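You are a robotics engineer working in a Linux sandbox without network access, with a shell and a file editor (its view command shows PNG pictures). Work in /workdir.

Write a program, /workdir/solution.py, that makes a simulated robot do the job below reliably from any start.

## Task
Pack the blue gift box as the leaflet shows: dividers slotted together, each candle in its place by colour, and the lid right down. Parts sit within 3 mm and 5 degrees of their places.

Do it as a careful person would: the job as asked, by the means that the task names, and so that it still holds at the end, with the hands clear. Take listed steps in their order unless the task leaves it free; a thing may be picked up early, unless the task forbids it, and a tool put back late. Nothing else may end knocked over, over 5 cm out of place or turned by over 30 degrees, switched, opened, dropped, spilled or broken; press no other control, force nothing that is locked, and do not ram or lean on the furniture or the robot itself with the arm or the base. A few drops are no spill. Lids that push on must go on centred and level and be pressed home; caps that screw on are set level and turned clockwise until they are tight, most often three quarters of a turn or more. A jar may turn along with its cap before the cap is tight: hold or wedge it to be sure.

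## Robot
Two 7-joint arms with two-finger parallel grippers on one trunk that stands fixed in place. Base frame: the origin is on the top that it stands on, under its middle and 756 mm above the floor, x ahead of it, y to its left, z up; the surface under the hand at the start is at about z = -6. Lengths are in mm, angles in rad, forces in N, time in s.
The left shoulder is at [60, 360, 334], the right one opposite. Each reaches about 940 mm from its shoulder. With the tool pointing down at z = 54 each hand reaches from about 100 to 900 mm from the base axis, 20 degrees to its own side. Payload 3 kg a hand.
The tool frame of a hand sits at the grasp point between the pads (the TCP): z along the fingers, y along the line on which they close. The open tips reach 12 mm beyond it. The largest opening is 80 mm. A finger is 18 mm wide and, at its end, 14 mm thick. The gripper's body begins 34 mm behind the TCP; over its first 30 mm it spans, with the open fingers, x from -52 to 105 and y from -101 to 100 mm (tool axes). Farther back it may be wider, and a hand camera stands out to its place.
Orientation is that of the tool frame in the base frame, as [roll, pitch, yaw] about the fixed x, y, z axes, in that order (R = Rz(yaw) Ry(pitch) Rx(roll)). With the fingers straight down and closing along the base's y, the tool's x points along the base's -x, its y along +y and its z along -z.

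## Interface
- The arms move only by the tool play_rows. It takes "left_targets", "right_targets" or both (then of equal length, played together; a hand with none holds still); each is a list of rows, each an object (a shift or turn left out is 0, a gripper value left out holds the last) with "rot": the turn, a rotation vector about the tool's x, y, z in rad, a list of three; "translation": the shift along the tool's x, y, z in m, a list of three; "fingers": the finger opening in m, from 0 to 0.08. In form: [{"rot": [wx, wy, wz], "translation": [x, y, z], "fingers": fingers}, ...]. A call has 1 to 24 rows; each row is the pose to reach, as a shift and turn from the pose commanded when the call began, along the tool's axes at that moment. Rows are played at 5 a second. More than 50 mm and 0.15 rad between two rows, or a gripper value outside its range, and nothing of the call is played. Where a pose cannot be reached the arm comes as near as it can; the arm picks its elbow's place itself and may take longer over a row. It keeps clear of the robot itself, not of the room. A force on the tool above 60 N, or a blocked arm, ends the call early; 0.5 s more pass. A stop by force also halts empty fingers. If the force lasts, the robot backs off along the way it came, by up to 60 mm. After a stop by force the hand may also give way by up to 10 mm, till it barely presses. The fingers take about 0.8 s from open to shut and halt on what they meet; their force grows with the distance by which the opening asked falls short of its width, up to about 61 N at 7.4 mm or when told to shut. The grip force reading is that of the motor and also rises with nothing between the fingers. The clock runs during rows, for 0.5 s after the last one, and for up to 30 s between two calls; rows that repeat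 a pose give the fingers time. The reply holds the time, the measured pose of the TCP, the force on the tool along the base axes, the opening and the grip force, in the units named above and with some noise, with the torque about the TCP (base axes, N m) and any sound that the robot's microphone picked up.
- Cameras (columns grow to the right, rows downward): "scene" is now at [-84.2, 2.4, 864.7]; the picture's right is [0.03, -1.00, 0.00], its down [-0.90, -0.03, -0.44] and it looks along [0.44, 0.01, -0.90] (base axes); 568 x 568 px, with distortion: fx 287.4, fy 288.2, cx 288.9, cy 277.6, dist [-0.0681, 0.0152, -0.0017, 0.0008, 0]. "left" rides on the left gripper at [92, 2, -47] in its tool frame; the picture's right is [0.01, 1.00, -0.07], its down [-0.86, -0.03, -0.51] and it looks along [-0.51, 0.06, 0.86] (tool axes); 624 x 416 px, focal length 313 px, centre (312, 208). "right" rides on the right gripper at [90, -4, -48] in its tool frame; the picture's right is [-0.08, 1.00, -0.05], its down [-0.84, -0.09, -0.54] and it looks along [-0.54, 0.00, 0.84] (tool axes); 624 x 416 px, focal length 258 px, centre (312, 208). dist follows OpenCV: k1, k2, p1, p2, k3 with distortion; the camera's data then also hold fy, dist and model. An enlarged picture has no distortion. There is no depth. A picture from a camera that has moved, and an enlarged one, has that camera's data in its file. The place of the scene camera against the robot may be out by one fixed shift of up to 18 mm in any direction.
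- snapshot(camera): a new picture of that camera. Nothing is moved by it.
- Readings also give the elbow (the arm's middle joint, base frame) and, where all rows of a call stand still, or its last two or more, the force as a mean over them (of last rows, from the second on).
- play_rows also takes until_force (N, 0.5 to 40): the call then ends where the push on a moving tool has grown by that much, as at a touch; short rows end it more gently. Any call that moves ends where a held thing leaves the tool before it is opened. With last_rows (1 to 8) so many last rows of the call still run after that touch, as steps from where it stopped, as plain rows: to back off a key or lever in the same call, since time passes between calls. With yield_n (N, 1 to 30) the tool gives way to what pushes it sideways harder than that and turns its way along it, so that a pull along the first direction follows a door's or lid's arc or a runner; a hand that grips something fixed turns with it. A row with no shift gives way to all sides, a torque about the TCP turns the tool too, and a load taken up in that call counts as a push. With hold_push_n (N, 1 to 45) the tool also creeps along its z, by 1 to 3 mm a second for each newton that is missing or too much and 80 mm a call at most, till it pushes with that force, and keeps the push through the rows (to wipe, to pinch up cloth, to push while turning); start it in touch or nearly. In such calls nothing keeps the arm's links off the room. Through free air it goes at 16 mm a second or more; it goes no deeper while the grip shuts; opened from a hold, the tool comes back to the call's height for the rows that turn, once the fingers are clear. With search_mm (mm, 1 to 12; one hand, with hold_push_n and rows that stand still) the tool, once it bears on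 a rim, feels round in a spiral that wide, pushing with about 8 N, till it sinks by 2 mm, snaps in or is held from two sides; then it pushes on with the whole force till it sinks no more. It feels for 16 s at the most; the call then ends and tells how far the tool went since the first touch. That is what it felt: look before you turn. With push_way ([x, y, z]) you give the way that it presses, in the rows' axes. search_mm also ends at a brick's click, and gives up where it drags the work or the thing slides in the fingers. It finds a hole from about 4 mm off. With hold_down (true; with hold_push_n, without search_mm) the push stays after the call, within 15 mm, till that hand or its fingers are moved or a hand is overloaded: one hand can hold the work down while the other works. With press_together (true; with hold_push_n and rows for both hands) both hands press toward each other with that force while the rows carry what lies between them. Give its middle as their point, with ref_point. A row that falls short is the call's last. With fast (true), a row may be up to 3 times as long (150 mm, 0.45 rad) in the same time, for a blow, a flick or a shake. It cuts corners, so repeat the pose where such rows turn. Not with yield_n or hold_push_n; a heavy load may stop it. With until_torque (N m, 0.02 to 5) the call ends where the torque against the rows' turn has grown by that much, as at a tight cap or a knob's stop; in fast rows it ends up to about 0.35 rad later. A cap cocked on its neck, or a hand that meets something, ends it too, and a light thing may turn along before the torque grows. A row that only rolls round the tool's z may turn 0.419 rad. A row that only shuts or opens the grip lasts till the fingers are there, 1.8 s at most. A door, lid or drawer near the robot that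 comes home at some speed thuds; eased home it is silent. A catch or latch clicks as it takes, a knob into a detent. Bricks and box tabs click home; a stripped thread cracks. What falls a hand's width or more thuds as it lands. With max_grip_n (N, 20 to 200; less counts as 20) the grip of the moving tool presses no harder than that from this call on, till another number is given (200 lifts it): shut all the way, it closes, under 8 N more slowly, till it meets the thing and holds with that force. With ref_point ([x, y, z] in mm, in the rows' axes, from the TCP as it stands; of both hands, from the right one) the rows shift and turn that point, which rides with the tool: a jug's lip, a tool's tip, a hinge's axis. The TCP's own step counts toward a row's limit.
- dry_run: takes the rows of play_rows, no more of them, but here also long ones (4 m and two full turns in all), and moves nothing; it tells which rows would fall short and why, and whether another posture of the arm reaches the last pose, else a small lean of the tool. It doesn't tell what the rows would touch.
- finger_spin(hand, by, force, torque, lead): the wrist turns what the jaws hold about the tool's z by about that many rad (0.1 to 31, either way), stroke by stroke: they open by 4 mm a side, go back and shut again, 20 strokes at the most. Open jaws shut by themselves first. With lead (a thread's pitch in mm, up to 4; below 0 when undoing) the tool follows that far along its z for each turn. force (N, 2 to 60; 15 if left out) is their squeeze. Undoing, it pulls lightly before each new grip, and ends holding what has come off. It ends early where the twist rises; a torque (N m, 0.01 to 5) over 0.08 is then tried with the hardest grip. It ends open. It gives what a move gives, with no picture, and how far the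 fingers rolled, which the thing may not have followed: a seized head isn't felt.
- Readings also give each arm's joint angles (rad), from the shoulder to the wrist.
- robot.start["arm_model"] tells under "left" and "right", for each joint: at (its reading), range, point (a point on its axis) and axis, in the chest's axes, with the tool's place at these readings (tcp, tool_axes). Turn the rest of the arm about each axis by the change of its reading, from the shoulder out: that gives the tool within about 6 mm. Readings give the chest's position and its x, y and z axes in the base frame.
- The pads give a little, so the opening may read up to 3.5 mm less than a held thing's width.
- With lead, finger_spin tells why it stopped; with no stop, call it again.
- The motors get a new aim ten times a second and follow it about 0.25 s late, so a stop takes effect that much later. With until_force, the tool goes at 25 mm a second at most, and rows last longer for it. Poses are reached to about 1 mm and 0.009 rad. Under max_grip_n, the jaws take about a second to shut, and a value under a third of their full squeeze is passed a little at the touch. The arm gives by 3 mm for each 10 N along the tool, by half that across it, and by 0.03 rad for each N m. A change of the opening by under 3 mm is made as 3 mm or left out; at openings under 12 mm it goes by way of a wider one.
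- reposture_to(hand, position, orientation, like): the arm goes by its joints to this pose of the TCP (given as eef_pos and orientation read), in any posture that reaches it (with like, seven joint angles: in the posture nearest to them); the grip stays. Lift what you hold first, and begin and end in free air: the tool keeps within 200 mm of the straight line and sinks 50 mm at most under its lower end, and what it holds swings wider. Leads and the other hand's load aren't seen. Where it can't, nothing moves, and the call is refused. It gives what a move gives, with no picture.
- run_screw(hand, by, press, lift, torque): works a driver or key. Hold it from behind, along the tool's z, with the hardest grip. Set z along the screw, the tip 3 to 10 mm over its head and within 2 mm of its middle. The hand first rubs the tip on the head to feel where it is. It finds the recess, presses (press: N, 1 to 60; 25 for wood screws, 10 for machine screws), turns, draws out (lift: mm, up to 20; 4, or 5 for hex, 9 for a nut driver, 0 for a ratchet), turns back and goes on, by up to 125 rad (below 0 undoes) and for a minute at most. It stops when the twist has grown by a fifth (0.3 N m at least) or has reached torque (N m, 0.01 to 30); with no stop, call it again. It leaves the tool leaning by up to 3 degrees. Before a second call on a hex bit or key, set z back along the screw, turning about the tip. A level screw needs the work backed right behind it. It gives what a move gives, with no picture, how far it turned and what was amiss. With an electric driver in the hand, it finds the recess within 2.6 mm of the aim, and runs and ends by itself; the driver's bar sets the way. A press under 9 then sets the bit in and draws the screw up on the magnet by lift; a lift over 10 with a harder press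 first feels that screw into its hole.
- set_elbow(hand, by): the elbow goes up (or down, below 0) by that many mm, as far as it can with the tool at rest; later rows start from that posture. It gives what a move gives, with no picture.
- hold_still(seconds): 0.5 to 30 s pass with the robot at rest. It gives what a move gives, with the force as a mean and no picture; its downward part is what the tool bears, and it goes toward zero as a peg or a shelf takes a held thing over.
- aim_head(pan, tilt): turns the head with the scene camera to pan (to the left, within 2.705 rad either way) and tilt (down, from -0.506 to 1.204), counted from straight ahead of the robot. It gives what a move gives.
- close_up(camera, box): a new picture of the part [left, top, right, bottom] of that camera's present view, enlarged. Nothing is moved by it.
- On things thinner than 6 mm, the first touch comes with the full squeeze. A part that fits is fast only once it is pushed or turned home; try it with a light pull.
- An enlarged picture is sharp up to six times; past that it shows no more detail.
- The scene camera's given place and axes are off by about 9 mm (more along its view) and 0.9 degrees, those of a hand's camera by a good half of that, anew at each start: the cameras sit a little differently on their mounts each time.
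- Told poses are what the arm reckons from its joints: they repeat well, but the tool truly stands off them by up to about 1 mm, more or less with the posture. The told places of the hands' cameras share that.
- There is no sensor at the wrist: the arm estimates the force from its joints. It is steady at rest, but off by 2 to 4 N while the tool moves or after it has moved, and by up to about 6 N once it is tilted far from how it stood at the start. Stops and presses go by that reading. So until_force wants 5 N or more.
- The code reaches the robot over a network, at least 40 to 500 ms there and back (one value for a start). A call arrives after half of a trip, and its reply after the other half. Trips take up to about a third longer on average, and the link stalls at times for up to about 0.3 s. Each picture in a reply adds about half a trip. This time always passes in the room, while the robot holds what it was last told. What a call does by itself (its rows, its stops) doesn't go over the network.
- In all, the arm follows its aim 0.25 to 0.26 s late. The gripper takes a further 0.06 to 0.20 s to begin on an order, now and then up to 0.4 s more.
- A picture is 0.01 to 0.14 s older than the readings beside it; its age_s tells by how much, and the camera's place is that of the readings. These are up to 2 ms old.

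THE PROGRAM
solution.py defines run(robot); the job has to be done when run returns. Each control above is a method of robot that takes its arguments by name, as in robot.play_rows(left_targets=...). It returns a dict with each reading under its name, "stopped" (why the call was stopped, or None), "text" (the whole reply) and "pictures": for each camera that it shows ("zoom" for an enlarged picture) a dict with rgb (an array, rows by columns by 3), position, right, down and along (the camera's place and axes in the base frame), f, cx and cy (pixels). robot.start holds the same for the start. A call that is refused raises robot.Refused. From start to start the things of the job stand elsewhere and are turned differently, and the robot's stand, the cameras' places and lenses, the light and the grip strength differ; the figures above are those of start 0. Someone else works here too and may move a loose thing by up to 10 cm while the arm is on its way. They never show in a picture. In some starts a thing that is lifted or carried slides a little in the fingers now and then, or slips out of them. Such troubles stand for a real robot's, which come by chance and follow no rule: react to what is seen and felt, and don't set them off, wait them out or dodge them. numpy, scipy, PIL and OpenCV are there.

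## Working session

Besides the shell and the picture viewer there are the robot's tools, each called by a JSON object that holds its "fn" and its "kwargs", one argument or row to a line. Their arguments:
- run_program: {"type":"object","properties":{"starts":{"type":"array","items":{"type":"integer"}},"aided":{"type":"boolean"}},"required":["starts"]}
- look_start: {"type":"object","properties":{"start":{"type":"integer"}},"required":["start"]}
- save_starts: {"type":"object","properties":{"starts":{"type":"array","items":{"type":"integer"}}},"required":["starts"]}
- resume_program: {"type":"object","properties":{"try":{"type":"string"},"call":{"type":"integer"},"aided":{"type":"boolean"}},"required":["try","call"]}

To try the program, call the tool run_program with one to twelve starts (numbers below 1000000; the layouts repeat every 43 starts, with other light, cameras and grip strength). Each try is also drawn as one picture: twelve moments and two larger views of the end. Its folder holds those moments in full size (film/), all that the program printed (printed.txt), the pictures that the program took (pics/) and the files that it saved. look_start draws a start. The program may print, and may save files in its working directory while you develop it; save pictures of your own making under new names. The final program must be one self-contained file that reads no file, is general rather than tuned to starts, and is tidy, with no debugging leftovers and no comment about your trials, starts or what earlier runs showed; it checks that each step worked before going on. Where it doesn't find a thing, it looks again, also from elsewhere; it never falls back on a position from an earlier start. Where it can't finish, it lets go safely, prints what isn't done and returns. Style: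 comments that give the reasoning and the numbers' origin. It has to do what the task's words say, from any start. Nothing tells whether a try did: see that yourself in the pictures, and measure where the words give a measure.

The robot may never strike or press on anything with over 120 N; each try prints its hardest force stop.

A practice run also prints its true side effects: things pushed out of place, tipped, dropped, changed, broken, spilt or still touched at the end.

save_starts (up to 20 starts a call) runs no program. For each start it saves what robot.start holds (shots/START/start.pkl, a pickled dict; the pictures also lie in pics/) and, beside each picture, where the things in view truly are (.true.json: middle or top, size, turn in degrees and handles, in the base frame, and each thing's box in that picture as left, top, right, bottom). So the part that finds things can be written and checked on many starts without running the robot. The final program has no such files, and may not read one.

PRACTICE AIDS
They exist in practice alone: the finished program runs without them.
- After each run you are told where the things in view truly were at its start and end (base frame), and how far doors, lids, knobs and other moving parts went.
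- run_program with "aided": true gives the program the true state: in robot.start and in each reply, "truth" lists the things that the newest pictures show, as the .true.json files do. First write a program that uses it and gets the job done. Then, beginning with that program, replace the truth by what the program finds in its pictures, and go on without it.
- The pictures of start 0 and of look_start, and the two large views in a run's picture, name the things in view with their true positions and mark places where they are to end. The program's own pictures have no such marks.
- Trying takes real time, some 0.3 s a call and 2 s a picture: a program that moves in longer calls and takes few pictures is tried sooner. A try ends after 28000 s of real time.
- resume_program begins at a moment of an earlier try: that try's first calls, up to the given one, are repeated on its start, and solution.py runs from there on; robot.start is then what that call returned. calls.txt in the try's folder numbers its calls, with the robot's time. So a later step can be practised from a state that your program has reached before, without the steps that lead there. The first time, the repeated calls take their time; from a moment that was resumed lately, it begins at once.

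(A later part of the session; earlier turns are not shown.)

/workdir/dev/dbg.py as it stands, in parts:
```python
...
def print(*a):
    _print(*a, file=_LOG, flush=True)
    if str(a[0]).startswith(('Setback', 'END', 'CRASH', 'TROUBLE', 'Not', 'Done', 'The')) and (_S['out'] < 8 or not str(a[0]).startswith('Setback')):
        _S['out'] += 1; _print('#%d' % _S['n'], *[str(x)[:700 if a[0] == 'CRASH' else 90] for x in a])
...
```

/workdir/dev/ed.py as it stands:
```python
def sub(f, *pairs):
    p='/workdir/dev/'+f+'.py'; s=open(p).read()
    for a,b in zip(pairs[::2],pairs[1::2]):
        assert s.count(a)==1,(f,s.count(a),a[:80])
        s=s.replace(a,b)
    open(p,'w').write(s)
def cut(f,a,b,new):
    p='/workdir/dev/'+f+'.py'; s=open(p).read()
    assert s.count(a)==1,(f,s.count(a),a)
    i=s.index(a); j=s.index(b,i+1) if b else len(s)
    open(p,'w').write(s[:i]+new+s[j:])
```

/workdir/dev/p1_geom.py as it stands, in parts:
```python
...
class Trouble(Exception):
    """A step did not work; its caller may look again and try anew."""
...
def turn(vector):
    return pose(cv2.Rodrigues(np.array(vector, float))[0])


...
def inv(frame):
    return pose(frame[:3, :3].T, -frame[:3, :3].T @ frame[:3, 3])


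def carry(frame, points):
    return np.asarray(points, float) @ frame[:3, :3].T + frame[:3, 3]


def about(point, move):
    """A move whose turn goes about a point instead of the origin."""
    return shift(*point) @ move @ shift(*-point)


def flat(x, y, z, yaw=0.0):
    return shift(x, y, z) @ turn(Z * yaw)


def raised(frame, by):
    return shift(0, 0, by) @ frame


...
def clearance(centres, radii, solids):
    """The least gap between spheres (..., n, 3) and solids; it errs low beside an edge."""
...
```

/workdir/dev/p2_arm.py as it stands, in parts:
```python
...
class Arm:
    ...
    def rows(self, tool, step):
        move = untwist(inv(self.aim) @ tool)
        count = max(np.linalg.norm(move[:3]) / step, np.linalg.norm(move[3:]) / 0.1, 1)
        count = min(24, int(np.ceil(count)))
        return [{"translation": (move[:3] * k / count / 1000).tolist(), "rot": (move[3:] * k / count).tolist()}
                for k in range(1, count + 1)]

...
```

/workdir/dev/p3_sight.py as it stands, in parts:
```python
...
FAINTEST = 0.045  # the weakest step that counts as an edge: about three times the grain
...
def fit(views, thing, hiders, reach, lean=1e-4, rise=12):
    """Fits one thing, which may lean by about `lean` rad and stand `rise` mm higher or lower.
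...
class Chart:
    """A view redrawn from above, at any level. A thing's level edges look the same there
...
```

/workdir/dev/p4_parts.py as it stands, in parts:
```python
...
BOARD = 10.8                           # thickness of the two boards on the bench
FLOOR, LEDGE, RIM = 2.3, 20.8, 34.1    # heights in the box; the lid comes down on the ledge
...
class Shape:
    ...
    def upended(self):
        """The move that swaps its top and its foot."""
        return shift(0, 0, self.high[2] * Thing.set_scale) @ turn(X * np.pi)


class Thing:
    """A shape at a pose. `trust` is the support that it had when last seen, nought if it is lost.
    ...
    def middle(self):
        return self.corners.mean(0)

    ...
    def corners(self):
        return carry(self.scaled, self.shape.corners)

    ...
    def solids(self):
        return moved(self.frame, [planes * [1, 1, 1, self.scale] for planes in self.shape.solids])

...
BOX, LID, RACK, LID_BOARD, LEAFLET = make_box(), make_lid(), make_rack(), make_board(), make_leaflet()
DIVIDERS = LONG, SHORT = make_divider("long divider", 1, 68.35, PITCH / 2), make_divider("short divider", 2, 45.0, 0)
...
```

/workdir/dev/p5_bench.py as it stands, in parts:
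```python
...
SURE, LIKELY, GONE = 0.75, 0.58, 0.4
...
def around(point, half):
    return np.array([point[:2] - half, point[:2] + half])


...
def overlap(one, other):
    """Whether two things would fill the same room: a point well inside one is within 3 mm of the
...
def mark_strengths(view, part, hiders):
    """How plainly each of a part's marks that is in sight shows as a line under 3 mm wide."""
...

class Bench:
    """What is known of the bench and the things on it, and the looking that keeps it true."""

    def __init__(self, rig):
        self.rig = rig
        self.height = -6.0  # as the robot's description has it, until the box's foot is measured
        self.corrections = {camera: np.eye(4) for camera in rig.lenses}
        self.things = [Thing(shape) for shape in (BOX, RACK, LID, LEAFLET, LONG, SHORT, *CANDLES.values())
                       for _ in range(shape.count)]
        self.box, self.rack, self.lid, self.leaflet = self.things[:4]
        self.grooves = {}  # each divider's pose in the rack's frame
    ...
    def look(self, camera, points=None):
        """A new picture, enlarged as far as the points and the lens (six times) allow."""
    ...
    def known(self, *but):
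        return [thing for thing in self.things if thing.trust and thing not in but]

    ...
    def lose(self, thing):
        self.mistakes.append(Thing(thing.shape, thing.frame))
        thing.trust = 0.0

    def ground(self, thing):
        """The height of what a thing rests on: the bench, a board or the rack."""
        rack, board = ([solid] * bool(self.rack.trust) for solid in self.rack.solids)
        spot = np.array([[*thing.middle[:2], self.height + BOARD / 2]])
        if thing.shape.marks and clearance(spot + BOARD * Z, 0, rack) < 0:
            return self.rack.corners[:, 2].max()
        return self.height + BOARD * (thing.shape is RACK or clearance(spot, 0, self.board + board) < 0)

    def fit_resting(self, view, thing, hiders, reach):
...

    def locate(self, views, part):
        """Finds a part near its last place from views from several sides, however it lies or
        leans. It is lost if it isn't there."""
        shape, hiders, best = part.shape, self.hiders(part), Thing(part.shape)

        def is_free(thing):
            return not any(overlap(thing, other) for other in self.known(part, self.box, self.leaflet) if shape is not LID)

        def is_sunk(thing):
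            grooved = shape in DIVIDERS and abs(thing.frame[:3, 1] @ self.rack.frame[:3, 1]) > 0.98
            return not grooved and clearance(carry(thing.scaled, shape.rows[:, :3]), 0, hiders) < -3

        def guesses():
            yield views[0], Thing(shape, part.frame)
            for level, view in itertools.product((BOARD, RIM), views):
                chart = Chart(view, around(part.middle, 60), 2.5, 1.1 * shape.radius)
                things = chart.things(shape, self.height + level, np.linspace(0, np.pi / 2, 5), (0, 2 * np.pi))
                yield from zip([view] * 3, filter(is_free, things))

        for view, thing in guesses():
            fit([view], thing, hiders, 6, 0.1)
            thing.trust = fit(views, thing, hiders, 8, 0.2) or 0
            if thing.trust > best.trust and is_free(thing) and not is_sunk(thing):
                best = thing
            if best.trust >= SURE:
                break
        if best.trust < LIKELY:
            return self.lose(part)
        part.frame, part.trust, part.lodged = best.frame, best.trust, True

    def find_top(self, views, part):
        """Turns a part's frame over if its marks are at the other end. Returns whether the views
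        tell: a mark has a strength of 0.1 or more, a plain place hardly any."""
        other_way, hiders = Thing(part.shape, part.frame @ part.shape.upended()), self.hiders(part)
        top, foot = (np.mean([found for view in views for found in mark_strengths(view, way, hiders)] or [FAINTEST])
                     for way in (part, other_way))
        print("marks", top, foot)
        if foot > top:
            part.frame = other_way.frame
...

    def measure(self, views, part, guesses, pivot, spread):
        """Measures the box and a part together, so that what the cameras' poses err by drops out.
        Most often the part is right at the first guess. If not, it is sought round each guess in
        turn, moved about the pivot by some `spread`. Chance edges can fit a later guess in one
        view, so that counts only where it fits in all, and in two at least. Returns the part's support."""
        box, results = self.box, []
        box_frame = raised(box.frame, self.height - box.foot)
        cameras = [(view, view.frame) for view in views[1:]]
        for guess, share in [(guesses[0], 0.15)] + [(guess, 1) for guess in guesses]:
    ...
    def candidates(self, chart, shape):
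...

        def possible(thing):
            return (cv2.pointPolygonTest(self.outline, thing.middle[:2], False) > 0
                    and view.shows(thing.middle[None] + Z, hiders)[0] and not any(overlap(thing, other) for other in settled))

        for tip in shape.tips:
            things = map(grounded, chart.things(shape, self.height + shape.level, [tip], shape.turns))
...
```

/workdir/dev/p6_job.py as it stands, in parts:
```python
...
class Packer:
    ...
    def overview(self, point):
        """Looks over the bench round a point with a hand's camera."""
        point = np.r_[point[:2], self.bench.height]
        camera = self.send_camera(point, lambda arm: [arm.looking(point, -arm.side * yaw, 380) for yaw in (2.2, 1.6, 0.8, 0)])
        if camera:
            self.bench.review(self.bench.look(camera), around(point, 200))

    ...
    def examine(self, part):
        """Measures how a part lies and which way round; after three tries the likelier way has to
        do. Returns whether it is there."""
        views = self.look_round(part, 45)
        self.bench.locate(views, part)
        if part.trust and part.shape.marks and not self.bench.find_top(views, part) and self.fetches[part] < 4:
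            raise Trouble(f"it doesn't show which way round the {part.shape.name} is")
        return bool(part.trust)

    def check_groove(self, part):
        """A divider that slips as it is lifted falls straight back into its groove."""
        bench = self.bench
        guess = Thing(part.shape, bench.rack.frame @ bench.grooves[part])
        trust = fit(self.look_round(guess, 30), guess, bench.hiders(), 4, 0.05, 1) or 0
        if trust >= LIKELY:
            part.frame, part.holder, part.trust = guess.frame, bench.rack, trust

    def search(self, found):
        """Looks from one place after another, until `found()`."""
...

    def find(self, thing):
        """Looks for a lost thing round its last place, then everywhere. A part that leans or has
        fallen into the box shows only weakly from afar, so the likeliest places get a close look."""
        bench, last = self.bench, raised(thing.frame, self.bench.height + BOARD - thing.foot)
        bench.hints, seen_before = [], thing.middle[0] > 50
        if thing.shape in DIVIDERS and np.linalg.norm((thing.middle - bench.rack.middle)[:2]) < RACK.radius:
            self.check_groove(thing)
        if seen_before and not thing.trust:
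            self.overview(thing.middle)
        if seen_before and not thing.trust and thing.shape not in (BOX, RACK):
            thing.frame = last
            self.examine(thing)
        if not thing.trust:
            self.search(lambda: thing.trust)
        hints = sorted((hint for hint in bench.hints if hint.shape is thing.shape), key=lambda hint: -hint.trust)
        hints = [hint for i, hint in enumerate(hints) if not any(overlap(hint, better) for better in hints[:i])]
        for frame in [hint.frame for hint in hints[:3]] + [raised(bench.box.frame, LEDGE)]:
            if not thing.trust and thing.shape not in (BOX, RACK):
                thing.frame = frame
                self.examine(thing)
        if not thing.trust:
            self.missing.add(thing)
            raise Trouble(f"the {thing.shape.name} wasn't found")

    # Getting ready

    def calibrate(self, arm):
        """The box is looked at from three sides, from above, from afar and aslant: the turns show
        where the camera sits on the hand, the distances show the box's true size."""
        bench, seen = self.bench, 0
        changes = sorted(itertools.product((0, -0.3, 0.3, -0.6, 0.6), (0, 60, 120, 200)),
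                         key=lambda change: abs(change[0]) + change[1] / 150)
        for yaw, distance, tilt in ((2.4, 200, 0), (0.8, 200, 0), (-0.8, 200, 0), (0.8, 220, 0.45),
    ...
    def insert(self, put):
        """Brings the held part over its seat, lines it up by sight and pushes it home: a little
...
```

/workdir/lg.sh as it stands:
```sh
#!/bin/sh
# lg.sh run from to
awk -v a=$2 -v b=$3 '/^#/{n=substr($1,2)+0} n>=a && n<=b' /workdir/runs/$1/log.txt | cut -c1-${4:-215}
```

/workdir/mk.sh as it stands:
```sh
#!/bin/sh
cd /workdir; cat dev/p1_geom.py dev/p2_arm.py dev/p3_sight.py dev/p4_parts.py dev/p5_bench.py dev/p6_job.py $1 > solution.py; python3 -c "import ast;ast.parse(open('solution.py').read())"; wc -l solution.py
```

```bash
cd /workdir && grep -h check_groove runs/031*/log.txt; ./lg.sh 031_start47 130 212 170; echo; ./lg.sh 031_start52 129 195 190; echo;  ./lg.sh 031_start53 128 200 170
```

```text
#74 t152 check_groove long divider@[274. 316.  93.] -> 0.90 ERR[ 0.  -0.6 -0.4] tilt 0
#80 t135 check_groove long divider@[238. 282.  55.] -> 0.89 ERR[-0.1 -0.3  0.5] tilt 0
#145 t227 check_groove short divider@[328. 322.  44.] -> 0.93 ERR[-0.2  0.3 -1. ] tilt 0
#142 t259 check_groove short divider@[332. 257. 106.] -> 0.00 ERR[-6.8 -5.6 54.3] tilt 31
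#164 t306 check_groove short divider@[279. 351.  34.] -> 0.00 ERR[-60.3  88.5 -18.1] tilt 31
#180 t336 check_groove short divider@[259. 343.  34.] -> 0.00 ERR[-80.3  80.  -18. ] tilt 31
#227 t450 check_groove short divider@[265. 378.  18.] -> 0.00 ERR[-74.1 115.2 -33.9] tilt 31
#258 t508 check_groove short divider@[366. 336.  45.] -> 0.00 ERR[27.4 72.8 -6.9] tilt 31
#142 t286 check_groove short divider@[319. 229. 111.] -> 0.00 ERR[ 8.1 -0.8 90.5] tilt 90
#174 t356 check_groove short divider@[311. 230.  23.] -> 0.00 ERR[-10.7  -1.4   1.8] tilt 90
#142 t259 check_groove short divider@[332. 257. 106.] -> 0.00 ERR[-6.8 -5.6 54.3] tilt 31
#146 t265 overview [332.2 257.4 106.3] -> None
#146 t265 find short divider@[332. 257. 106.] -> None
#152 t274 locate  -> 3 views short divider@[279. 351.  34.] 0.79 z-axis [ 0.73 -0.04  0.69] ERR[-60.3  88.5 -18.1] tilt 31
marks 0.045 0.045
Setback: it doesn't show which way round the short divider is.
#158 t293 locate  -> 3 views short divider@[279. 351.  34.] 0.00 z-axis [ 0.73 -0.04  0.69] ERR[-60.3  88.5 -18.1] tilt 31
Setback: the short divider isn't where it was.
#164 t306 check_groove short divider@[279. 351.  34.] -> 0.00 ERR[-60.3  88.5 -18.1] tilt 31
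#168 t313 overview [278.7 351.5  33.9] -> None
#168 t313 find short divider@[279. 351.  34.] -> None
#174 t322 locate  -> 3 views short divider@[259. 343.  34.] 0.00 z-axis [ 0. -0.  1.] ERR[-80.3  80.  -18. ] tilt 31
Setback: the short divider isn't where it was.
#180 t336 check_groove short divider@[259. 343.  34.] -> 0.00 ERR[-80.3  80.  -18. ] tilt 31
#184 t342 overview [258.7 343.   34. ] -> None
#184 t342 find short divider@[259. 343.  34.] -> None
#191 t361 locate  -> 3 views short divider@[264. 319.  15.] 0.71 z-axis [ 0. -0.  1.] ERR[-75.4  56.2 -36.8] tilt 31
marks 0.045 0.045
#191 t361 fetch  -> short divider@[264. 319.  15.] NONE / NONE
Setback: no grip on the short divider is within reach.
#197 t376 locate  -> 3 views short divider@[276. 362.  23.] 0.58 z-axis [-0.01 -0.02  1.  ] ERR[-62.7  99.  -29.2] tilt 31
marks 0.045 0.004200261458383611
#197 t376 fetch  -> short divider@[276. 362.  23.] left d3.5 c4.0(33 deg) w2 / left d3.5 c2.5(34 deg) w2
#201 t391 sight left short divider@[276. 362.  23.] True -> 35.74 ERR[-74.5 115.4 -32.3] tilt 31
Setback: the short divider isn't where it was.
#209 t408 locate  -> 3 views short divider@[264. 377.  17.] 1.00 z-axis [ 1.   -0.06  0.  ] ERR[-75.5 114.3 -34.9] tilt 31
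marks 0.045 0.045
#209 t408 fetch  -> short divider@[264. 377.  17.] NONE / NONE
Setback: no grip on the short divider is within reach.

#139 t246 overview [382.5 286.6  96.5] -> None
#139 t246 find short divider@[383. 287.  97.] -> None
#145 t261 locate  -> 3 views short divider@[401. 289.   6.] 0.96 z-axis [ 0.93 -0.36 -0.05] ERR[ 0.5 -0.3  1. ] tilt 94
marks 0.7146255138328553 0.002923170707477903
#145 t261 fetch  -> short divider@[401. 289.   6.] left d1.0 c2.2(11 deg) w30 / NONE
#148 t266 sight left short divider@[401. 289.   6.] True -> 0.20 ERR[ 0.6 -0.2  1. ] tilt 94
#151 t268 sight left short divider@[401. 289.   6.] False -> 0.89 ERR[1.  0.6 1. ] tilt 94
#157 t279 exchange  -> short divider@[400. 289. 101.] left d0.0 c1.1(45 deg) w30 / right d2.7 c1.2(45 deg) w2
#163 t290 measure_held  -> short divider box [410.1 174.9  -3.1  -0.    0.  -27.2] grip [-31.7 -15.1   9.5  90.1   0.1   0.1] sup (None,None,0.87,0.74) gap 28.8 left ERR[1.3 0.7 0.4] tilt 50
#167 t300 measure_held  -> short divider box [410.5 174.9  -3.2  -0.    0.  -27.5] grip [-31.9 -15.1   9.2  90.1   0.1   0.1] sup (None,None,0.87,0.76) gap 28.8 left ERR[1.2 0.8 0.6] tilt 50
#173 t318 hand_over R(left 1.1 o46) R(right 1.2 o18) -> None
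#179 t328 measure_held  -> short divider box [410.7 173.8  -2.8  -0.    0.  -27.5] grip [-11.5  -0.2  35.8   0.1  23.    0. ] sup (0.75,0.60,0.95,0.93) gap 1.9 left ERR[-0.2 -0.3  1.5] tilt 
#182 t331 measure_held  -> short divider box [410.8 173.8  -2.5  -0.    0.  -27.5] grip [-11.4  -0.3  35.9   0.1  23.    0. ] sup (0.75,0.58,0.86,0.94) gap 1.9 left ERR[-0.4 -0.5  0.9] tilt 
#186 t339 lower  -> -0.2 F[0.6 1.5 4. ]
miss short divider [1.4 0.4 1.1] 1.4
#191 t344 miss  -> 0.54 ERR[1.6 0.1 1.6] tilt 0 sup (0.60,0.89)
Done: the box is packed and shut.
END calls 195 sim 354 s cpu 79 s mem 278

#142 t286 check_groove short divider@[319. 229. 111.] -> 0.00 ERR[ 8.1 -0.8 90.5] tilt 90
#144 t289 overview [319.1 229.2 111.5] -> None
#144 t289 find short divider@[319. 229. 111.] -> None
#150 t307 locate  -> 3 views short divider@[312. 230.  23.] 0.82 z-axis [0.96 0.25 0.08] ERR[0.9 0.2 1.8] tilt 90
marks 0.0015621292113420597 0.28301235020079557
#150 t307 fetch  -> short divider@[312. 230.  23.] right d0.6 c1.9(4 deg) w30 / NONE
#155 t320 sight right short divider@[312. 230.  23.] True -> 0.65 ERR[0.4 0.  1.8] tilt 90
#158 t324 sight right short divider@[311. 230.  23.] False -> 0.58 ERR[ 0.3 -0.4  1.8] tilt 90
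Setback: the short divider isn't in the fingers.
#174 t356 check_groove short divider@[311. 230.  23.] -> 0.00 ERR[-10.7  -1.4   1.8] tilt 90
#176 t358 overview [311.3 229.6  22.8] -> None
#176 t358 find short divider@[311. 230.  23.] -> None
#182 t374 locate  -> 3 views short divider@[340. 338.  20.] 0.81 z-axis [ 1.   -0.05  0.08] ERR[ 17.9 107.1  -0.7] tilt 90
marks 0.000703537210630008 0.008460949088435444
Setback: it doesn't show which way round the short divider is.
#189 t393 locate  -> 3 views short divider@[338. 289.   9.] 0.71 z-axis [0.06 0.03 1.  ] ERR[ 15.9  57.5 -11.8] tilt 90
marks 0.045 0.045
#189 t393 fetch  -> short divider@[338. 289.   9.] NONE / NONE
Setback: no grip on the short divider is within reach.
#195 t416 locate  -> 3 views short divider@[337. 289.   8.] 0.73 z-axis [0.05 0.01 1.  ] ERR[ 15.4  58.2 -12.9] tilt 90
marks 0.045 0.045
#195 t416 fetch  -> short divider@[337. 289.   8.] NONE / NONE
Setback: no grip on the short divider is within reach.
```

```bash
cd /workdir && python3 - <<'E'
import sys; sys.path.insert(0,'/workdir/dev')
from ed import *
cut('p5_bench', '''    def locate(self, views, part):''', '''    def measure(self, views''', '''    def locate(self, views, part):
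        """Finds a part near its last place from views from several sides, however it lies or
        leans. It is lost if it isn't there."""
        shape, hiders, best = part.shape, self.hiders(part), Thing(part.shape)

        def is_free(thing):
            return not any(overlap(thing, other) for other in self.known(part, self.box, self.leaflet) if shape is not LID)

        def is_real(thing):
            """It can't reach into other things, and only its slots tell a divider from edges of wood."""
            return (is_free(thing) and clearance(carry(thing.scaled, shape.rows[:, :3]), 0, hiders) > -3
                    and (shape not in DIVIDERS or find_top(views, thing, hiders)))

        def guesses():
            yield views[0], Thing(shape, part.frame)
            for level, view in itertools.product((BOARD, RIM), views):
                chart = Chart(view, around(part.middle, 60), 2.5, 1.1 * shape.radius)
                things = chart.things(shape, self.height + level, np.linspace(0, np.pi / 2, 5), (0, 2 * np.pi))
                yield from zip([view] * 3, filter(is_free, things))

        for view, thing in guesses():
            fit([view], thing, hiders, 6, 0.1)
            thing.trust = fit(views, thing, hiders, 8, 0.2) or 0
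            if thing.trust > best.trust and is_real(thing):
                best = thing
            if best.trust >= SURE:
                break
        if best.trust < LIKELY:
            return self.lose(part)
        part.frame, part.trust, part.lodged = best.frame, best.trust, True
        if shape in DIVIDERS and abs(part.frame[2, 1]) > 0.98:
            # So narrow a card's tilt shows only to some degrees. Most likely it lies quite flat.
            level = Thing(shape, about(part.middle, turn(np.cross(part.frame[:3, 1], Z) / part.frame[2, 1])) @ part.frame)
            level.frame = raised(level.frame, self.ground(level) - level.foot)
            if (fit(views, level, hiders, 3, rise=0.3) or 0) > part.trust - 0.1:
                part.frame = level.frame

''')
sub('p5_bench', '''

class Bench:''', '''

def find_top(views, part, hiders):
    """Turns a part's frame over if its marks are at the other end. Returns whether the views
    tell: a mark has a strength of 0.1 or more, a plain place hardly any. A candle's end that is
    out of sight is judged by the other one."""
    other_way = Thing(part.shape, part.frame @ part.shape.upended())
    unseen = [0 if part.shape in DIVIDERS else FAINTEST]
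    top, foot = (np.mean([found for view in views for found in mark_strengths(view, way, hiders)] or unseen)
                 for way in (part, other_way))
    print("marks", top, foot)
    if foot > top:
        part.frame = other_way.frame
    return abs(top - foot) > (2 * FAINTEST if part.shape in DIVIDERS else FAINTEST / 2)


class Bench:''', '''        def possible(thing):
            return (cv2.pointPolygonTest(self.outline, thing.middle[:2], False) > 0
''', '''        def possible(thing):
            if shape in DIVIDERS and self.over_rack(thing):
                return False  # in a single view its grooves pass for dividers
            return (cv2.pointPolygonTest(self.outline, thing.middle[:2], False) > 0
''', '''    def ground(self, thing):
        """The height of what a thing rests on: the bench, a board or the rack."""
        rack, board = ([solid] * bool(self.rack.trust) for solid in self.rack.solids)
        spot = np.array([[*thing.middle[:2], self.height + BOARD / 2]])
        if thing.shape.marks and clearance(spot + BOARD * Z, 0, rack) < 0:
            return self.rack.corners[:, 2].max()
        return self.height + BOARD * (thing.shape is RACK or clearance(spot, 0, self.board + board) < 0)
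''', '''    def over_rack(self, thing):
        return self.rack.trust and (abs(carry(inv(self.rack.frame), thing.middle)) < RACK.high * self.rack.scale)[:2].all()

    def ground(self, thing):
        """The height of what a thing rests on: the bench, a board or the rack."""
        if thing.shape.marks and self.over_rack(thing):
            return self.rack.corners[:, 2].max()
        boards = self.board + self.rack.solids[1:] * bool(self.rack.trust)
        spot = np.array([[*thing.middle[:2], self.height + BOARD / 2]])
        return self.height + BOARD * (thing.shape is RACK or clearance(spot, 0, boards) < 0)
''')
sub('p6_job', '''not self.bench.find_top(views, part) and self.fetches[part] < 4:''', '''not find_top(views, part, self.bench.hiders(part)) and self.fetches[part] < 4:''')
cut('p6_job', '''    def find(self, thing):''', '''    # Getting ready''', '''    def find(self, thing):
        """Looks for a lost thing round its last place, then everywhere. A part that leans, or has
        fallen into the box or onto the rack, shows only weakly from afar, so the likeliest places
        get a close look."""
        bench, last = self.bench, raised(thing.frame, self.bench.height + BOARD - thing.foot)
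        bench.hints, seen_before = [], thing.middle[0] > 50

        def look_closely(frame):
            if not thing.trust and thing.shape not in (BOX, RACK):
                thing.frame = frame
                self.examine(thing)

        if seen_before:
            if thing.shape not in DIVIDERS:
                self.overview(thing.middle)
            elif bench.over_rack(thing):
                self.check_groove(thing)
            look_closely(last)
        if not thing.trust:
            self.search(lambda: thing.trust)
        hints = sorted((hint for hint in bench.hints if hint.shape is thing.shape), key=lambda hint: -hint.trust)
        hints = [hint for i, hint in enumerate(hints) if not any(overlap(hint, better) for better in hints[:i])]
        for frame in [hint.frame for hint in hints[:3]] + [raised(bench.box.frame, LEDGE), raised(bench.rack.frame, BOARD)]:
            look_closely(frame)
        if not thing.trust:
            thing.frame = last
            self.missing.add(thing)
            raise Trouble(f"the {thing.shape.name} wasn't found")

''')
E
sed -i "s/^_RANGE, _MODES = .*/_RANGE, _MODES = (0, 3), ['way', 'way', 'way', 'box']/" dev/fault1.py
./mk.sh "dev/dbg.py dev/fault1.py"
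```

```text
2351 solution.py
```

{"fn": "run_program", "kwargs": {
  "starts": [44,45,46,47,53,54],
  "aided": true
}}

```text
start 44: the program ran to its end; ended at 400 s after 193 calls; force stops 0; side effects: none; picture: runs/032_start44/film.png
truly, at the start (base frame, mm): gift box middle [394.0, 32.0, 15.0], turned -58.0 degrees; long divider middle [273.0, 316.0, 27.0], turned 94.0 degrees; short divider middle [318.0, 319.0, 27.0], turned 94.0 degrees; short divider middle [363.0, 322.0, 27.0], turned 94.0 degrees; purple votive middle [195.0, -197.0, 26.0], turned -137.0 degrees; cream votive middle [485.0, 259.0, 37.0], turned -37.0 degrees; yellow votive middle [285.0, -371.0, 37.0], turned -137.0 degrees; yellow votive middle [249.0, -317.0, 37.0], turned -3.0 degrees; cream votive middle [443.0, 234.0, 37.0], turned -136.0 degrees; purple votive middle [367.0, 194.0, 37.0], turned -94.0 degrees; gift box lid middle [450.0, -268.0, 40.0], turned 114.0 degrees; gift box leaflet middle [646.0, -338.0, 129.0], turned -88.0 degrees; yellow t-shirt middle [634.0, 63.0, 42.0], its own corners (two of the hem, then the upper outer ends) [[535.0, 102.0, -2.0], [567.0, 85.0, -2.0], [539.0, 20.0, 27.0], [540.0, 34.0, 1.0]], the middle of its top edge [694.0, 44.0, 75.0], 12% lying open; lid board middle [380.0, -287.0, 2.0], turned -88.0 degrees; divider board middle [358.0, 321.0, 8.0], turned -86.0 degrees
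truly, at the end (base frame, mm): gift box middle [395.0, 32.0, 15.0], turned -58.0 degrees; long divider middle [395.0, 31.0, 16.0], turned -58.0 degrees; short divider middle [382.0, 52.0, 16.0], turned 32.0 degrees; short divider middle [407.0, 11.0, 16.0], turned 32.0 degrees; purple votive middle [195.0, -197.0, 26.0], turned -137.0 degrees; cream votive middle [486.0, 259.0, 37.0], turned -37.0 degrees; yellow votive middle [285.0, -371.0, 37.0], turned -137.0 degrees; yellow votive middle [249.0, -317.0, 37.0], turned -3.0 degrees; cream votive middle [443.0, 234.0, 37.0], turned -136.0 degrees; purple votive middle [367.0, 194.0, 37.0], turned -94.0 degrees; gift box lid middle [450.0, -268.0, 40.0], turned 114.0 degrees; divider board middle [358.0, 321.0, 8.0], turned -86.0 degrees; lid board middle [380.0, -287.0, 2.0], turned -88.0 degrees; gift box leaflet middle [646.0, -338.0, 129.0], turned -88.0 degrees
#61 The FAULT long divider 0 65 way
#65 Setback: the held thing left the tool.
#193 Done: the box is packed and shut.
#193 END calls 193 sim 400 s cpu 65 s mem 281

start 45: the program ran to its end; ended at 356 s after 192 calls; force stops 0; side effects: none; picture: runs/032_start45/film.png
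truly, at the start (base frame, mm): gift box middle [381.0, 7.0, 16.0], turned 49.0 degrees; long divider middle [238.0, 282.0, 27.0], turned 109.0 degrees; short divider middle [278.0, 297.0, 27.0], turned 110.0 degrees; short divider middle [319.0, 311.0, 27.0], turned 109.0 degrees; cream votive middle [372.0, 346.0, 37.0], turned 91.0 degrees; purple votive middle [387.0, 226.0, 37.0], turned 48.0 degrees; yellow votive middle [306.0, -162.0, 36.0], turned 139.0 degrees; yellow votive middle [176.0, -241.0, 26.0], turned -102.0 degrees; purple votive middle [270.0, -215.0, 36.0], turned -49.0 degrees; cream votive middle [401.0, 423.0, 37.0], turned 79.0 degrees; gift box lid middle [406.0, -222.0, 40.0], turned -98.0 degrees; yellow t-shirt middle [600.0, 95.0, 44.0], its own corners (two of the hem, then the upper outer ends) [[500.0, 128.0, 0.0], [532.0, 113.0, 0.0], [507.0, 47.0, 29.0], [507.0, 61.0, 2.0]], the middle of its top edge [660.0, 78.0, 77.0], 12% lying open; gift box leaflet middle [637.0, -318.0, 131.0], turned -85.0 degrees; divider board middle [315.0, 309.0, 9.0], turned -71.0 degrees; lid board middle [381.0, -278.0, 3.0], turned -84.0 degrees
truly, at the end (base frame, mm): gift box middle [383.0, 7.0, 16.0], turned 49.0 degrees; long divider middle [383.0, 7.0, 17.0], turned 49.0 degrees; short divider middle [368.0, -10.0, 17.0], turned 139.0 degrees; short divider middle [398.0, 24.0, 17.0], turned 139.0 degrees; cream votive middle [374.0, 347.0, 37.0], turned 92.0 degrees; purple votive middle [390.0, 227.0, 37.0], turned 49.0 degrees; yellow votive middle [306.0, -162.0, 36.0], turned 139.0 degrees; yellow votive middle [176.0, -241.0, 26.0], turned -102.0 degrees; purple votive middle [270.0, -215.0, 36.0], turned -49.0 degrees; cream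 votive middle [401.0, 425.0, 37.0], turned 80.0 degrees; gift box lid middle [406.0, -222.0, 40.0], turned -98.0 degrees; divider board middle [317.0, 310.0, 9.0], turned -69.0 degrees; lid board middle [381.0, -278.0, 3.0], turned -84.0 degrees; gift box leaflet middle [637.0, -318.0, 131.0], turned -85.0 degrees
#61 The FAULT long divider 0 28 way
#65 Setback: the held thing left the tool.
#192 Done: the box is packed and shut.
#192 END calls 192 sim 356 s cpu 75 s mem 277

start 46: the program ran to its end; ended at 337 s after 207 calls; force stops 0; side effects: none; picture: runs/032_start46/film.png
truly, at the start (base frame, mm): gift box middle [414.0, 16.0, 8.0], turned -94.0 degrees; long divider middle [285.0, 322.0, 20.0], turned 90.0 degrees; short divider middle [329.0, 322.0, 20.0], turned 90.0 degrees; short divider middle [372.0, 322.0, 20.0], turned 90.0 degrees; purple votive middle [402.0, 215.0, 30.0], turned -38.0 degrees; cream votive middle [348.0, 445.0, 30.0], turned 84.0 degrees; yellow votive middle [274.0, -362.0, 30.0], turned -151.0 degrees; yellow votive middle [213.0, -148.0, 19.0], turned 110.0 degrees; cream votive middle [213.0, -227.0, 19.0], turned -63.0 degrees; purple votive middle [434.0, 423.0, 30.0], turned 147.0 degrees; gift box lid middle [454.0, -239.0, 33.0], turned -74.0 degrees; gift box leaflet middle [657.0, -286.0, 123.0], turned -86.0 degrees; lid board middle [390.0, -261.0, -4.0], turned -89.0 degrees; yellow t-shirt middle [630.0, 114.0, 37.0], its own corners (two of the hem, then the upper outer ends) [[530.0, 149.0, -8.0], [562.0, 134.0, -8.0], [536.0, 68.0, 21.0], [537.0, 82.0, -5.0]], the middle of its top edge [690.0, 97.0, 69.0], 12% lying open; divider board middle [368.0, 322.0, 2.0], turned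 -90.0 degrees
truly, at the end (base frame, mm): gift box middle [415.0, 16.0, 8.0], turned -94.0 degrees; long divider middle [415.0, 17.0, 9.0], turned 86.0 degrees; short divider middle [416.0, 40.0, 9.0], turned 176.0 degrees; short divider middle [413.0, -7.0, 9.0], turned -4.0 degrees; purple votive middle [402.0, 215.0, 30.0], turned -38.0 degrees; cream votive middle [349.0, 445.0, 30.0], turned 84.0 degrees; yellow votive middle [274.0, -362.0, 30.0], turned -151.0 degrees; yellow votive middle [213.0, -148.0, 19.0], turned 110.0 degrees; cream votive middle [213.0, -227.0, 19.0], turned -63.0 degrees; purple votive middle [434.0, 423.0, 30.0], turned 147.0 degrees; gift box lid middle [454.0, -239.0, 33.0], turned -74.0 degrees; divider board middle [368.0, 322.0, 2.0], turned -90.0 degrees; lid board middle [390.0, -261.0, -4.0], turned -89.0 degrees
#125 The FAULT short divider 2 24 way
#129 Setback: the held thing left the tool.
#207 Done: the box is packed and shut.
#207 END calls 207 sim 337 s cpu 50 s mem 269

start 47: the program ran to its end; ended at 1233 s after 563 calls; force stops 0; side effects: none; picture: runs/032_start47/film.png
truly, at the start (base frame, mm): gift box middle [319.0, 87.0, 13.0], turned -74.0 degrees; long divider middle [261.0, 342.0, 24.0], turned 87.0 degrees; short divider middle [304.0, 340.0, 24.0], turned 87.0 degrees; short divider middle [346.0, 337.0, 24.0], turned 87.0 degrees; purple votive middle [201.0, -212.0, 34.0], turned 131.0 degrees; cream votive middle [452.0, 404.0, 34.0], turned -40.0 degrees; yellow votive middle [455.0, 322.0, 34.0], turned -173.0 degrees; yellow votive middle [210.0, -128.0, 34.0], turned 71.0 degrees; cream votive middle [199.0, -285.0, 34.0], turned 145.0 degrees; purple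 votive middle [304.0, 232.0, 34.0], turned 89.0 degrees; gift box lid middle [372.0, -245.0, 38.0], turned 15.0 degrees; gift box leaflet middle [590.0, -314.0, 128.0], turned -94.0 degrees; yellow t-shirt middle [613.0, 104.0, 41.0], its own corners (two of the hem, then the upper outer ends) [[517.0, 150.0, -3.0], [548.0, 131.0, -3.0], [514.0, 69.0, 26.0], [516.0, 83.0, -1.0]], the middle of its top edge [670.0, 80.0, 74.0], 12% lying open; lid board middle [327.0, -224.0, 1.0], turned -95.0 degrees; divider board middle [342.0, 338.0, 6.0], turned -93.0 degrees
truly, at the end (base frame, mm): gift box middle [331.0, 90.0, 13.0], turned -73.0 degrees; long divider middle [330.0, 90.0, 14.0], turned -73.0 degrees; short divider middle [331.0, 269.0, 40.0], turned 69.0 degrees; short divider middle [337.0, 67.0, 14.0], turned -164.0 degrees; purple votive middle [201.0, -212.0, 34.0], turned 131.0 degrees; cream votive middle [452.0, 404.0, 34.0], turned -41.0 degrees; yellow votive middle [455.0, 322.0, 34.0], turned -173.0 degrees; yellow votive middle [210.0, -128.0, 34.0], turned 71.0 degrees; cream votive middle [199.0, -285.0, 34.0], turned 145.0 degrees; purple votive middle [304.0, 232.0, 34.0], turned 89.0 degrees; gift box lid middle [372.0, -245.0, 38.0], turned 15.0 degrees; divider board middle [342.0, 338.0, 6.0], turned -93.0 degrees; gift box leaflet middle [590.0, -314.0, 128.0], turned -94.0 degrees; lid board middle [327.0, -224.0, 1.0], turned -95.0 degrees
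#129 The FAULT short divider 2 45 way
#133 Setback: the held thing left the tool.
#157 Setback: the short divider isn't where it was.
#182 Setback: the short divider isn't where it was.
#208 Setback: the short divider isn't where it was.
#238 Setback: the short divider isn't where it was.
#290 Setback: the short divider isn't where it was.
#325 Setback: the short divider isn't where it was.
#563 Not done: short divider, yellow candle, cream candle, purple candle, purple candle, cream 
#563 END calls 563 sim 1233 s cpu 222 s mem 269

start 53: the program ran to its end; ended at 882 s after 392 calls; force stops 0; side effects: none; picture: runs/032_start53/film.png
truly, at the start (base frame, mm): gift box middle [298.0, 51.0, 15.0], turned 179.0 degrees; long divider middle [254.0, 306.0, 27.0], turned 87.0 degrees; short divider middle [296.0, 303.0, 27.0], turned 87.0 degrees; short divider middle [339.0, 301.0, 27.0], turned 87.0 degrees; cream votive middle [286.0, 183.0, 36.0], turned 147.0 degrees; purple votive middle [237.0, -138.0, 37.0], turned -84.0 degrees; yellow votive middle [388.0, 202.0, 36.0], turned 68.0 degrees; yellow votive middle [188.0, -337.0, 37.0], turned -42.0 degrees; purple votive middle [351.0, 407.0, 36.0], turned 47.0 degrees; cream votive middle [160.0, -148.0, 26.0], turned 131.0 degrees; gift box lid middle [356.0, -281.0, 41.0], turned 97.0 degrees; yellow t-shirt middle [592.0, 83.0, 44.0], its own corners (two of the hem, then the upper outer ends) [[494.0, 125.0, 0.0], [525.0, 107.0, 0.0], [494.0, 44.0, 29.0], [496.0, 57.0, 2.0]], the middle of its top edge [650.0, 61.0, 77.0], 12% lying open; divider board middle [334.0, 301.0, 9.0], turned -93.0 degrees; gift box leaflet middle [588.0, -319.0, 131.0], turned -90.0 degrees
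truly, at the end (base frame, mm): gift box middle [298.0, 50.0, 15.0], turned 179.0 degrees; long divider middle [299.0, 50.0, 16.0], turned -1.0 degrees; short divider middle [276.0, 51.0, 16.0], turned 89.0 degrees; short divider middle [321.0, 50.0, 16.0], turned 89.0 degrees; cream votive middle [286.0, 183.0, 36.0], turned 147.0 degrees; purple votive middle [237.0, -138.0, 37.0], turned -84.0 degrees; yellow votive middle [388.0, 202.0, 36.0], turned 68.0 degrees; yellow votive middle [188.0, -337.0, 37.0], turned -42.0 degrees; purple votive middle [351.0, 407.0, 36.0], turned 47.0 degrees; cream votive middle [160.0, -148.0, 26.0], turned 131.0 degrees; gift box lid middle [356.0, -281.0, 41.0], turned 97.0 degrees; divider board middle [334.0, 301.0, 9.0], turned -93.0 degrees; gift box leaflet middle [588.0, -319.0, 131.0], turned -90.0 degrees; lid board middle [327.0, -245.0, 4.0], turned -92.0 degrees
#129 The FAULT short divider 2 33 way
#133 Setback: the held thing left the tool.
#162 Setback: the short divider isn't where it was.
#178 Setback: the short divider isn't where it was.
#194 Setback: the short divider isn't where it was.
#210 Setback: the short divider isn't where it was.
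#228 Setback: the short divider isn't where it was.
#246 Setback: the short divider isn't where it was.
#392 Done: the box is packed and shut.
#392 END calls 392 sim 881 s cpu 138 s mem 259

start 54: the program ran to its end; ended at 341 s after 202 calls; force stops 0; side effects: none; picture: runs/032_start54/film.png
truly, at the start (base frame, mm): gift box middle [430.0, -74.0, 16.0], turned -50.0 degrees; long divider middle [269.0, 215.0, 28.0], turned 94.0 degrees; short divider middle [313.0, 217.0, 28.0], turned 94.0 degrees; short divider middle [357.0, 220.0, 28.0], turned 94.0 degrees; cream votive middle [483.0, 335.0, 37.0], turned -15.0 degrees; purple votive middle [438.0, 225.0, 38.0], turned 109.0 degrees; yellow votive middle [301.0, -457.0, 37.0], turned 16.0 degrees; yellow votive middle [282.0, -299.0, 37.0], turned -90.0 degrees; purple votive middle [365.0, 116.0, 38.0], turned -170.0 degrees; cream votive middle [274.0, -238.0, 37.0], turned 115.0 degrees; gift box lid middle [465.0, -336.0, 41.0], turned -114.0 degrees; yellow t-shirt middle [634.0, 31.0, 44.0], its own corners (two of the hem, then the upper outer ends) [[532.0, 63.0, 0.0], [565.0, 48.0, 0.0], [541.0, -18.0, 29.0], [541.0, -5.0, 2.0]], the middle of its top edge [694.0, 15.0, 77.0], 12% lying open; gift box leaflet middle [673.0, -368.0, 131.0], turned -84.0 degrees; lid board middle [409.0, -345.0, 3.0], turned -85.0 degrees; divider board middle [352.0, 220.0, 9.0], turned -86.0 degrees
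truly, at the end (base frame, mm): gift box middle [432.0, -74.0, 16.0], turned -50.0 degrees; long divider middle [432.0, -74.0, 17.0], turned 130.0 degrees; short divider middle [447.0, -92.0, 17.0], turned 40.0 degrees; short divider middle [416.0, -56.0, 17.0], turned 40.0 degrees; cream votive middle [483.0, 335.0, 37.0], turned -15.0 degrees; purple votive middle [438.0, 225.0, 38.0], turned 109.0 degrees; yellow votive middle [301.0, -457.0, 37.0], turned 16.0 degrees; yellow votive middle [282.0, -299.0, 37.0], turned -90.0 degrees; purple votive middle [365.0, 116.0, 38.0], turned -170.0 degrees; cream votive middle [274.0, -238.0, 37.0], turned 115.0 degrees; gift box lid middle [465.0, -336.0, 41.0], turned -114.0 degrees; lid board middle [409.0, -345.0, 3.0], turned -85.0 degrees; divider board middle [352.0, 220.0, 9.0], turned -86.0 degrees
#129 The FAULT short divider 2 45 way
#133 Setback: the held thing left the tool.
#202 Done: the box is packed and shut.
#202 END calls 202 sim 341 s cpu 41 s mem 277
```

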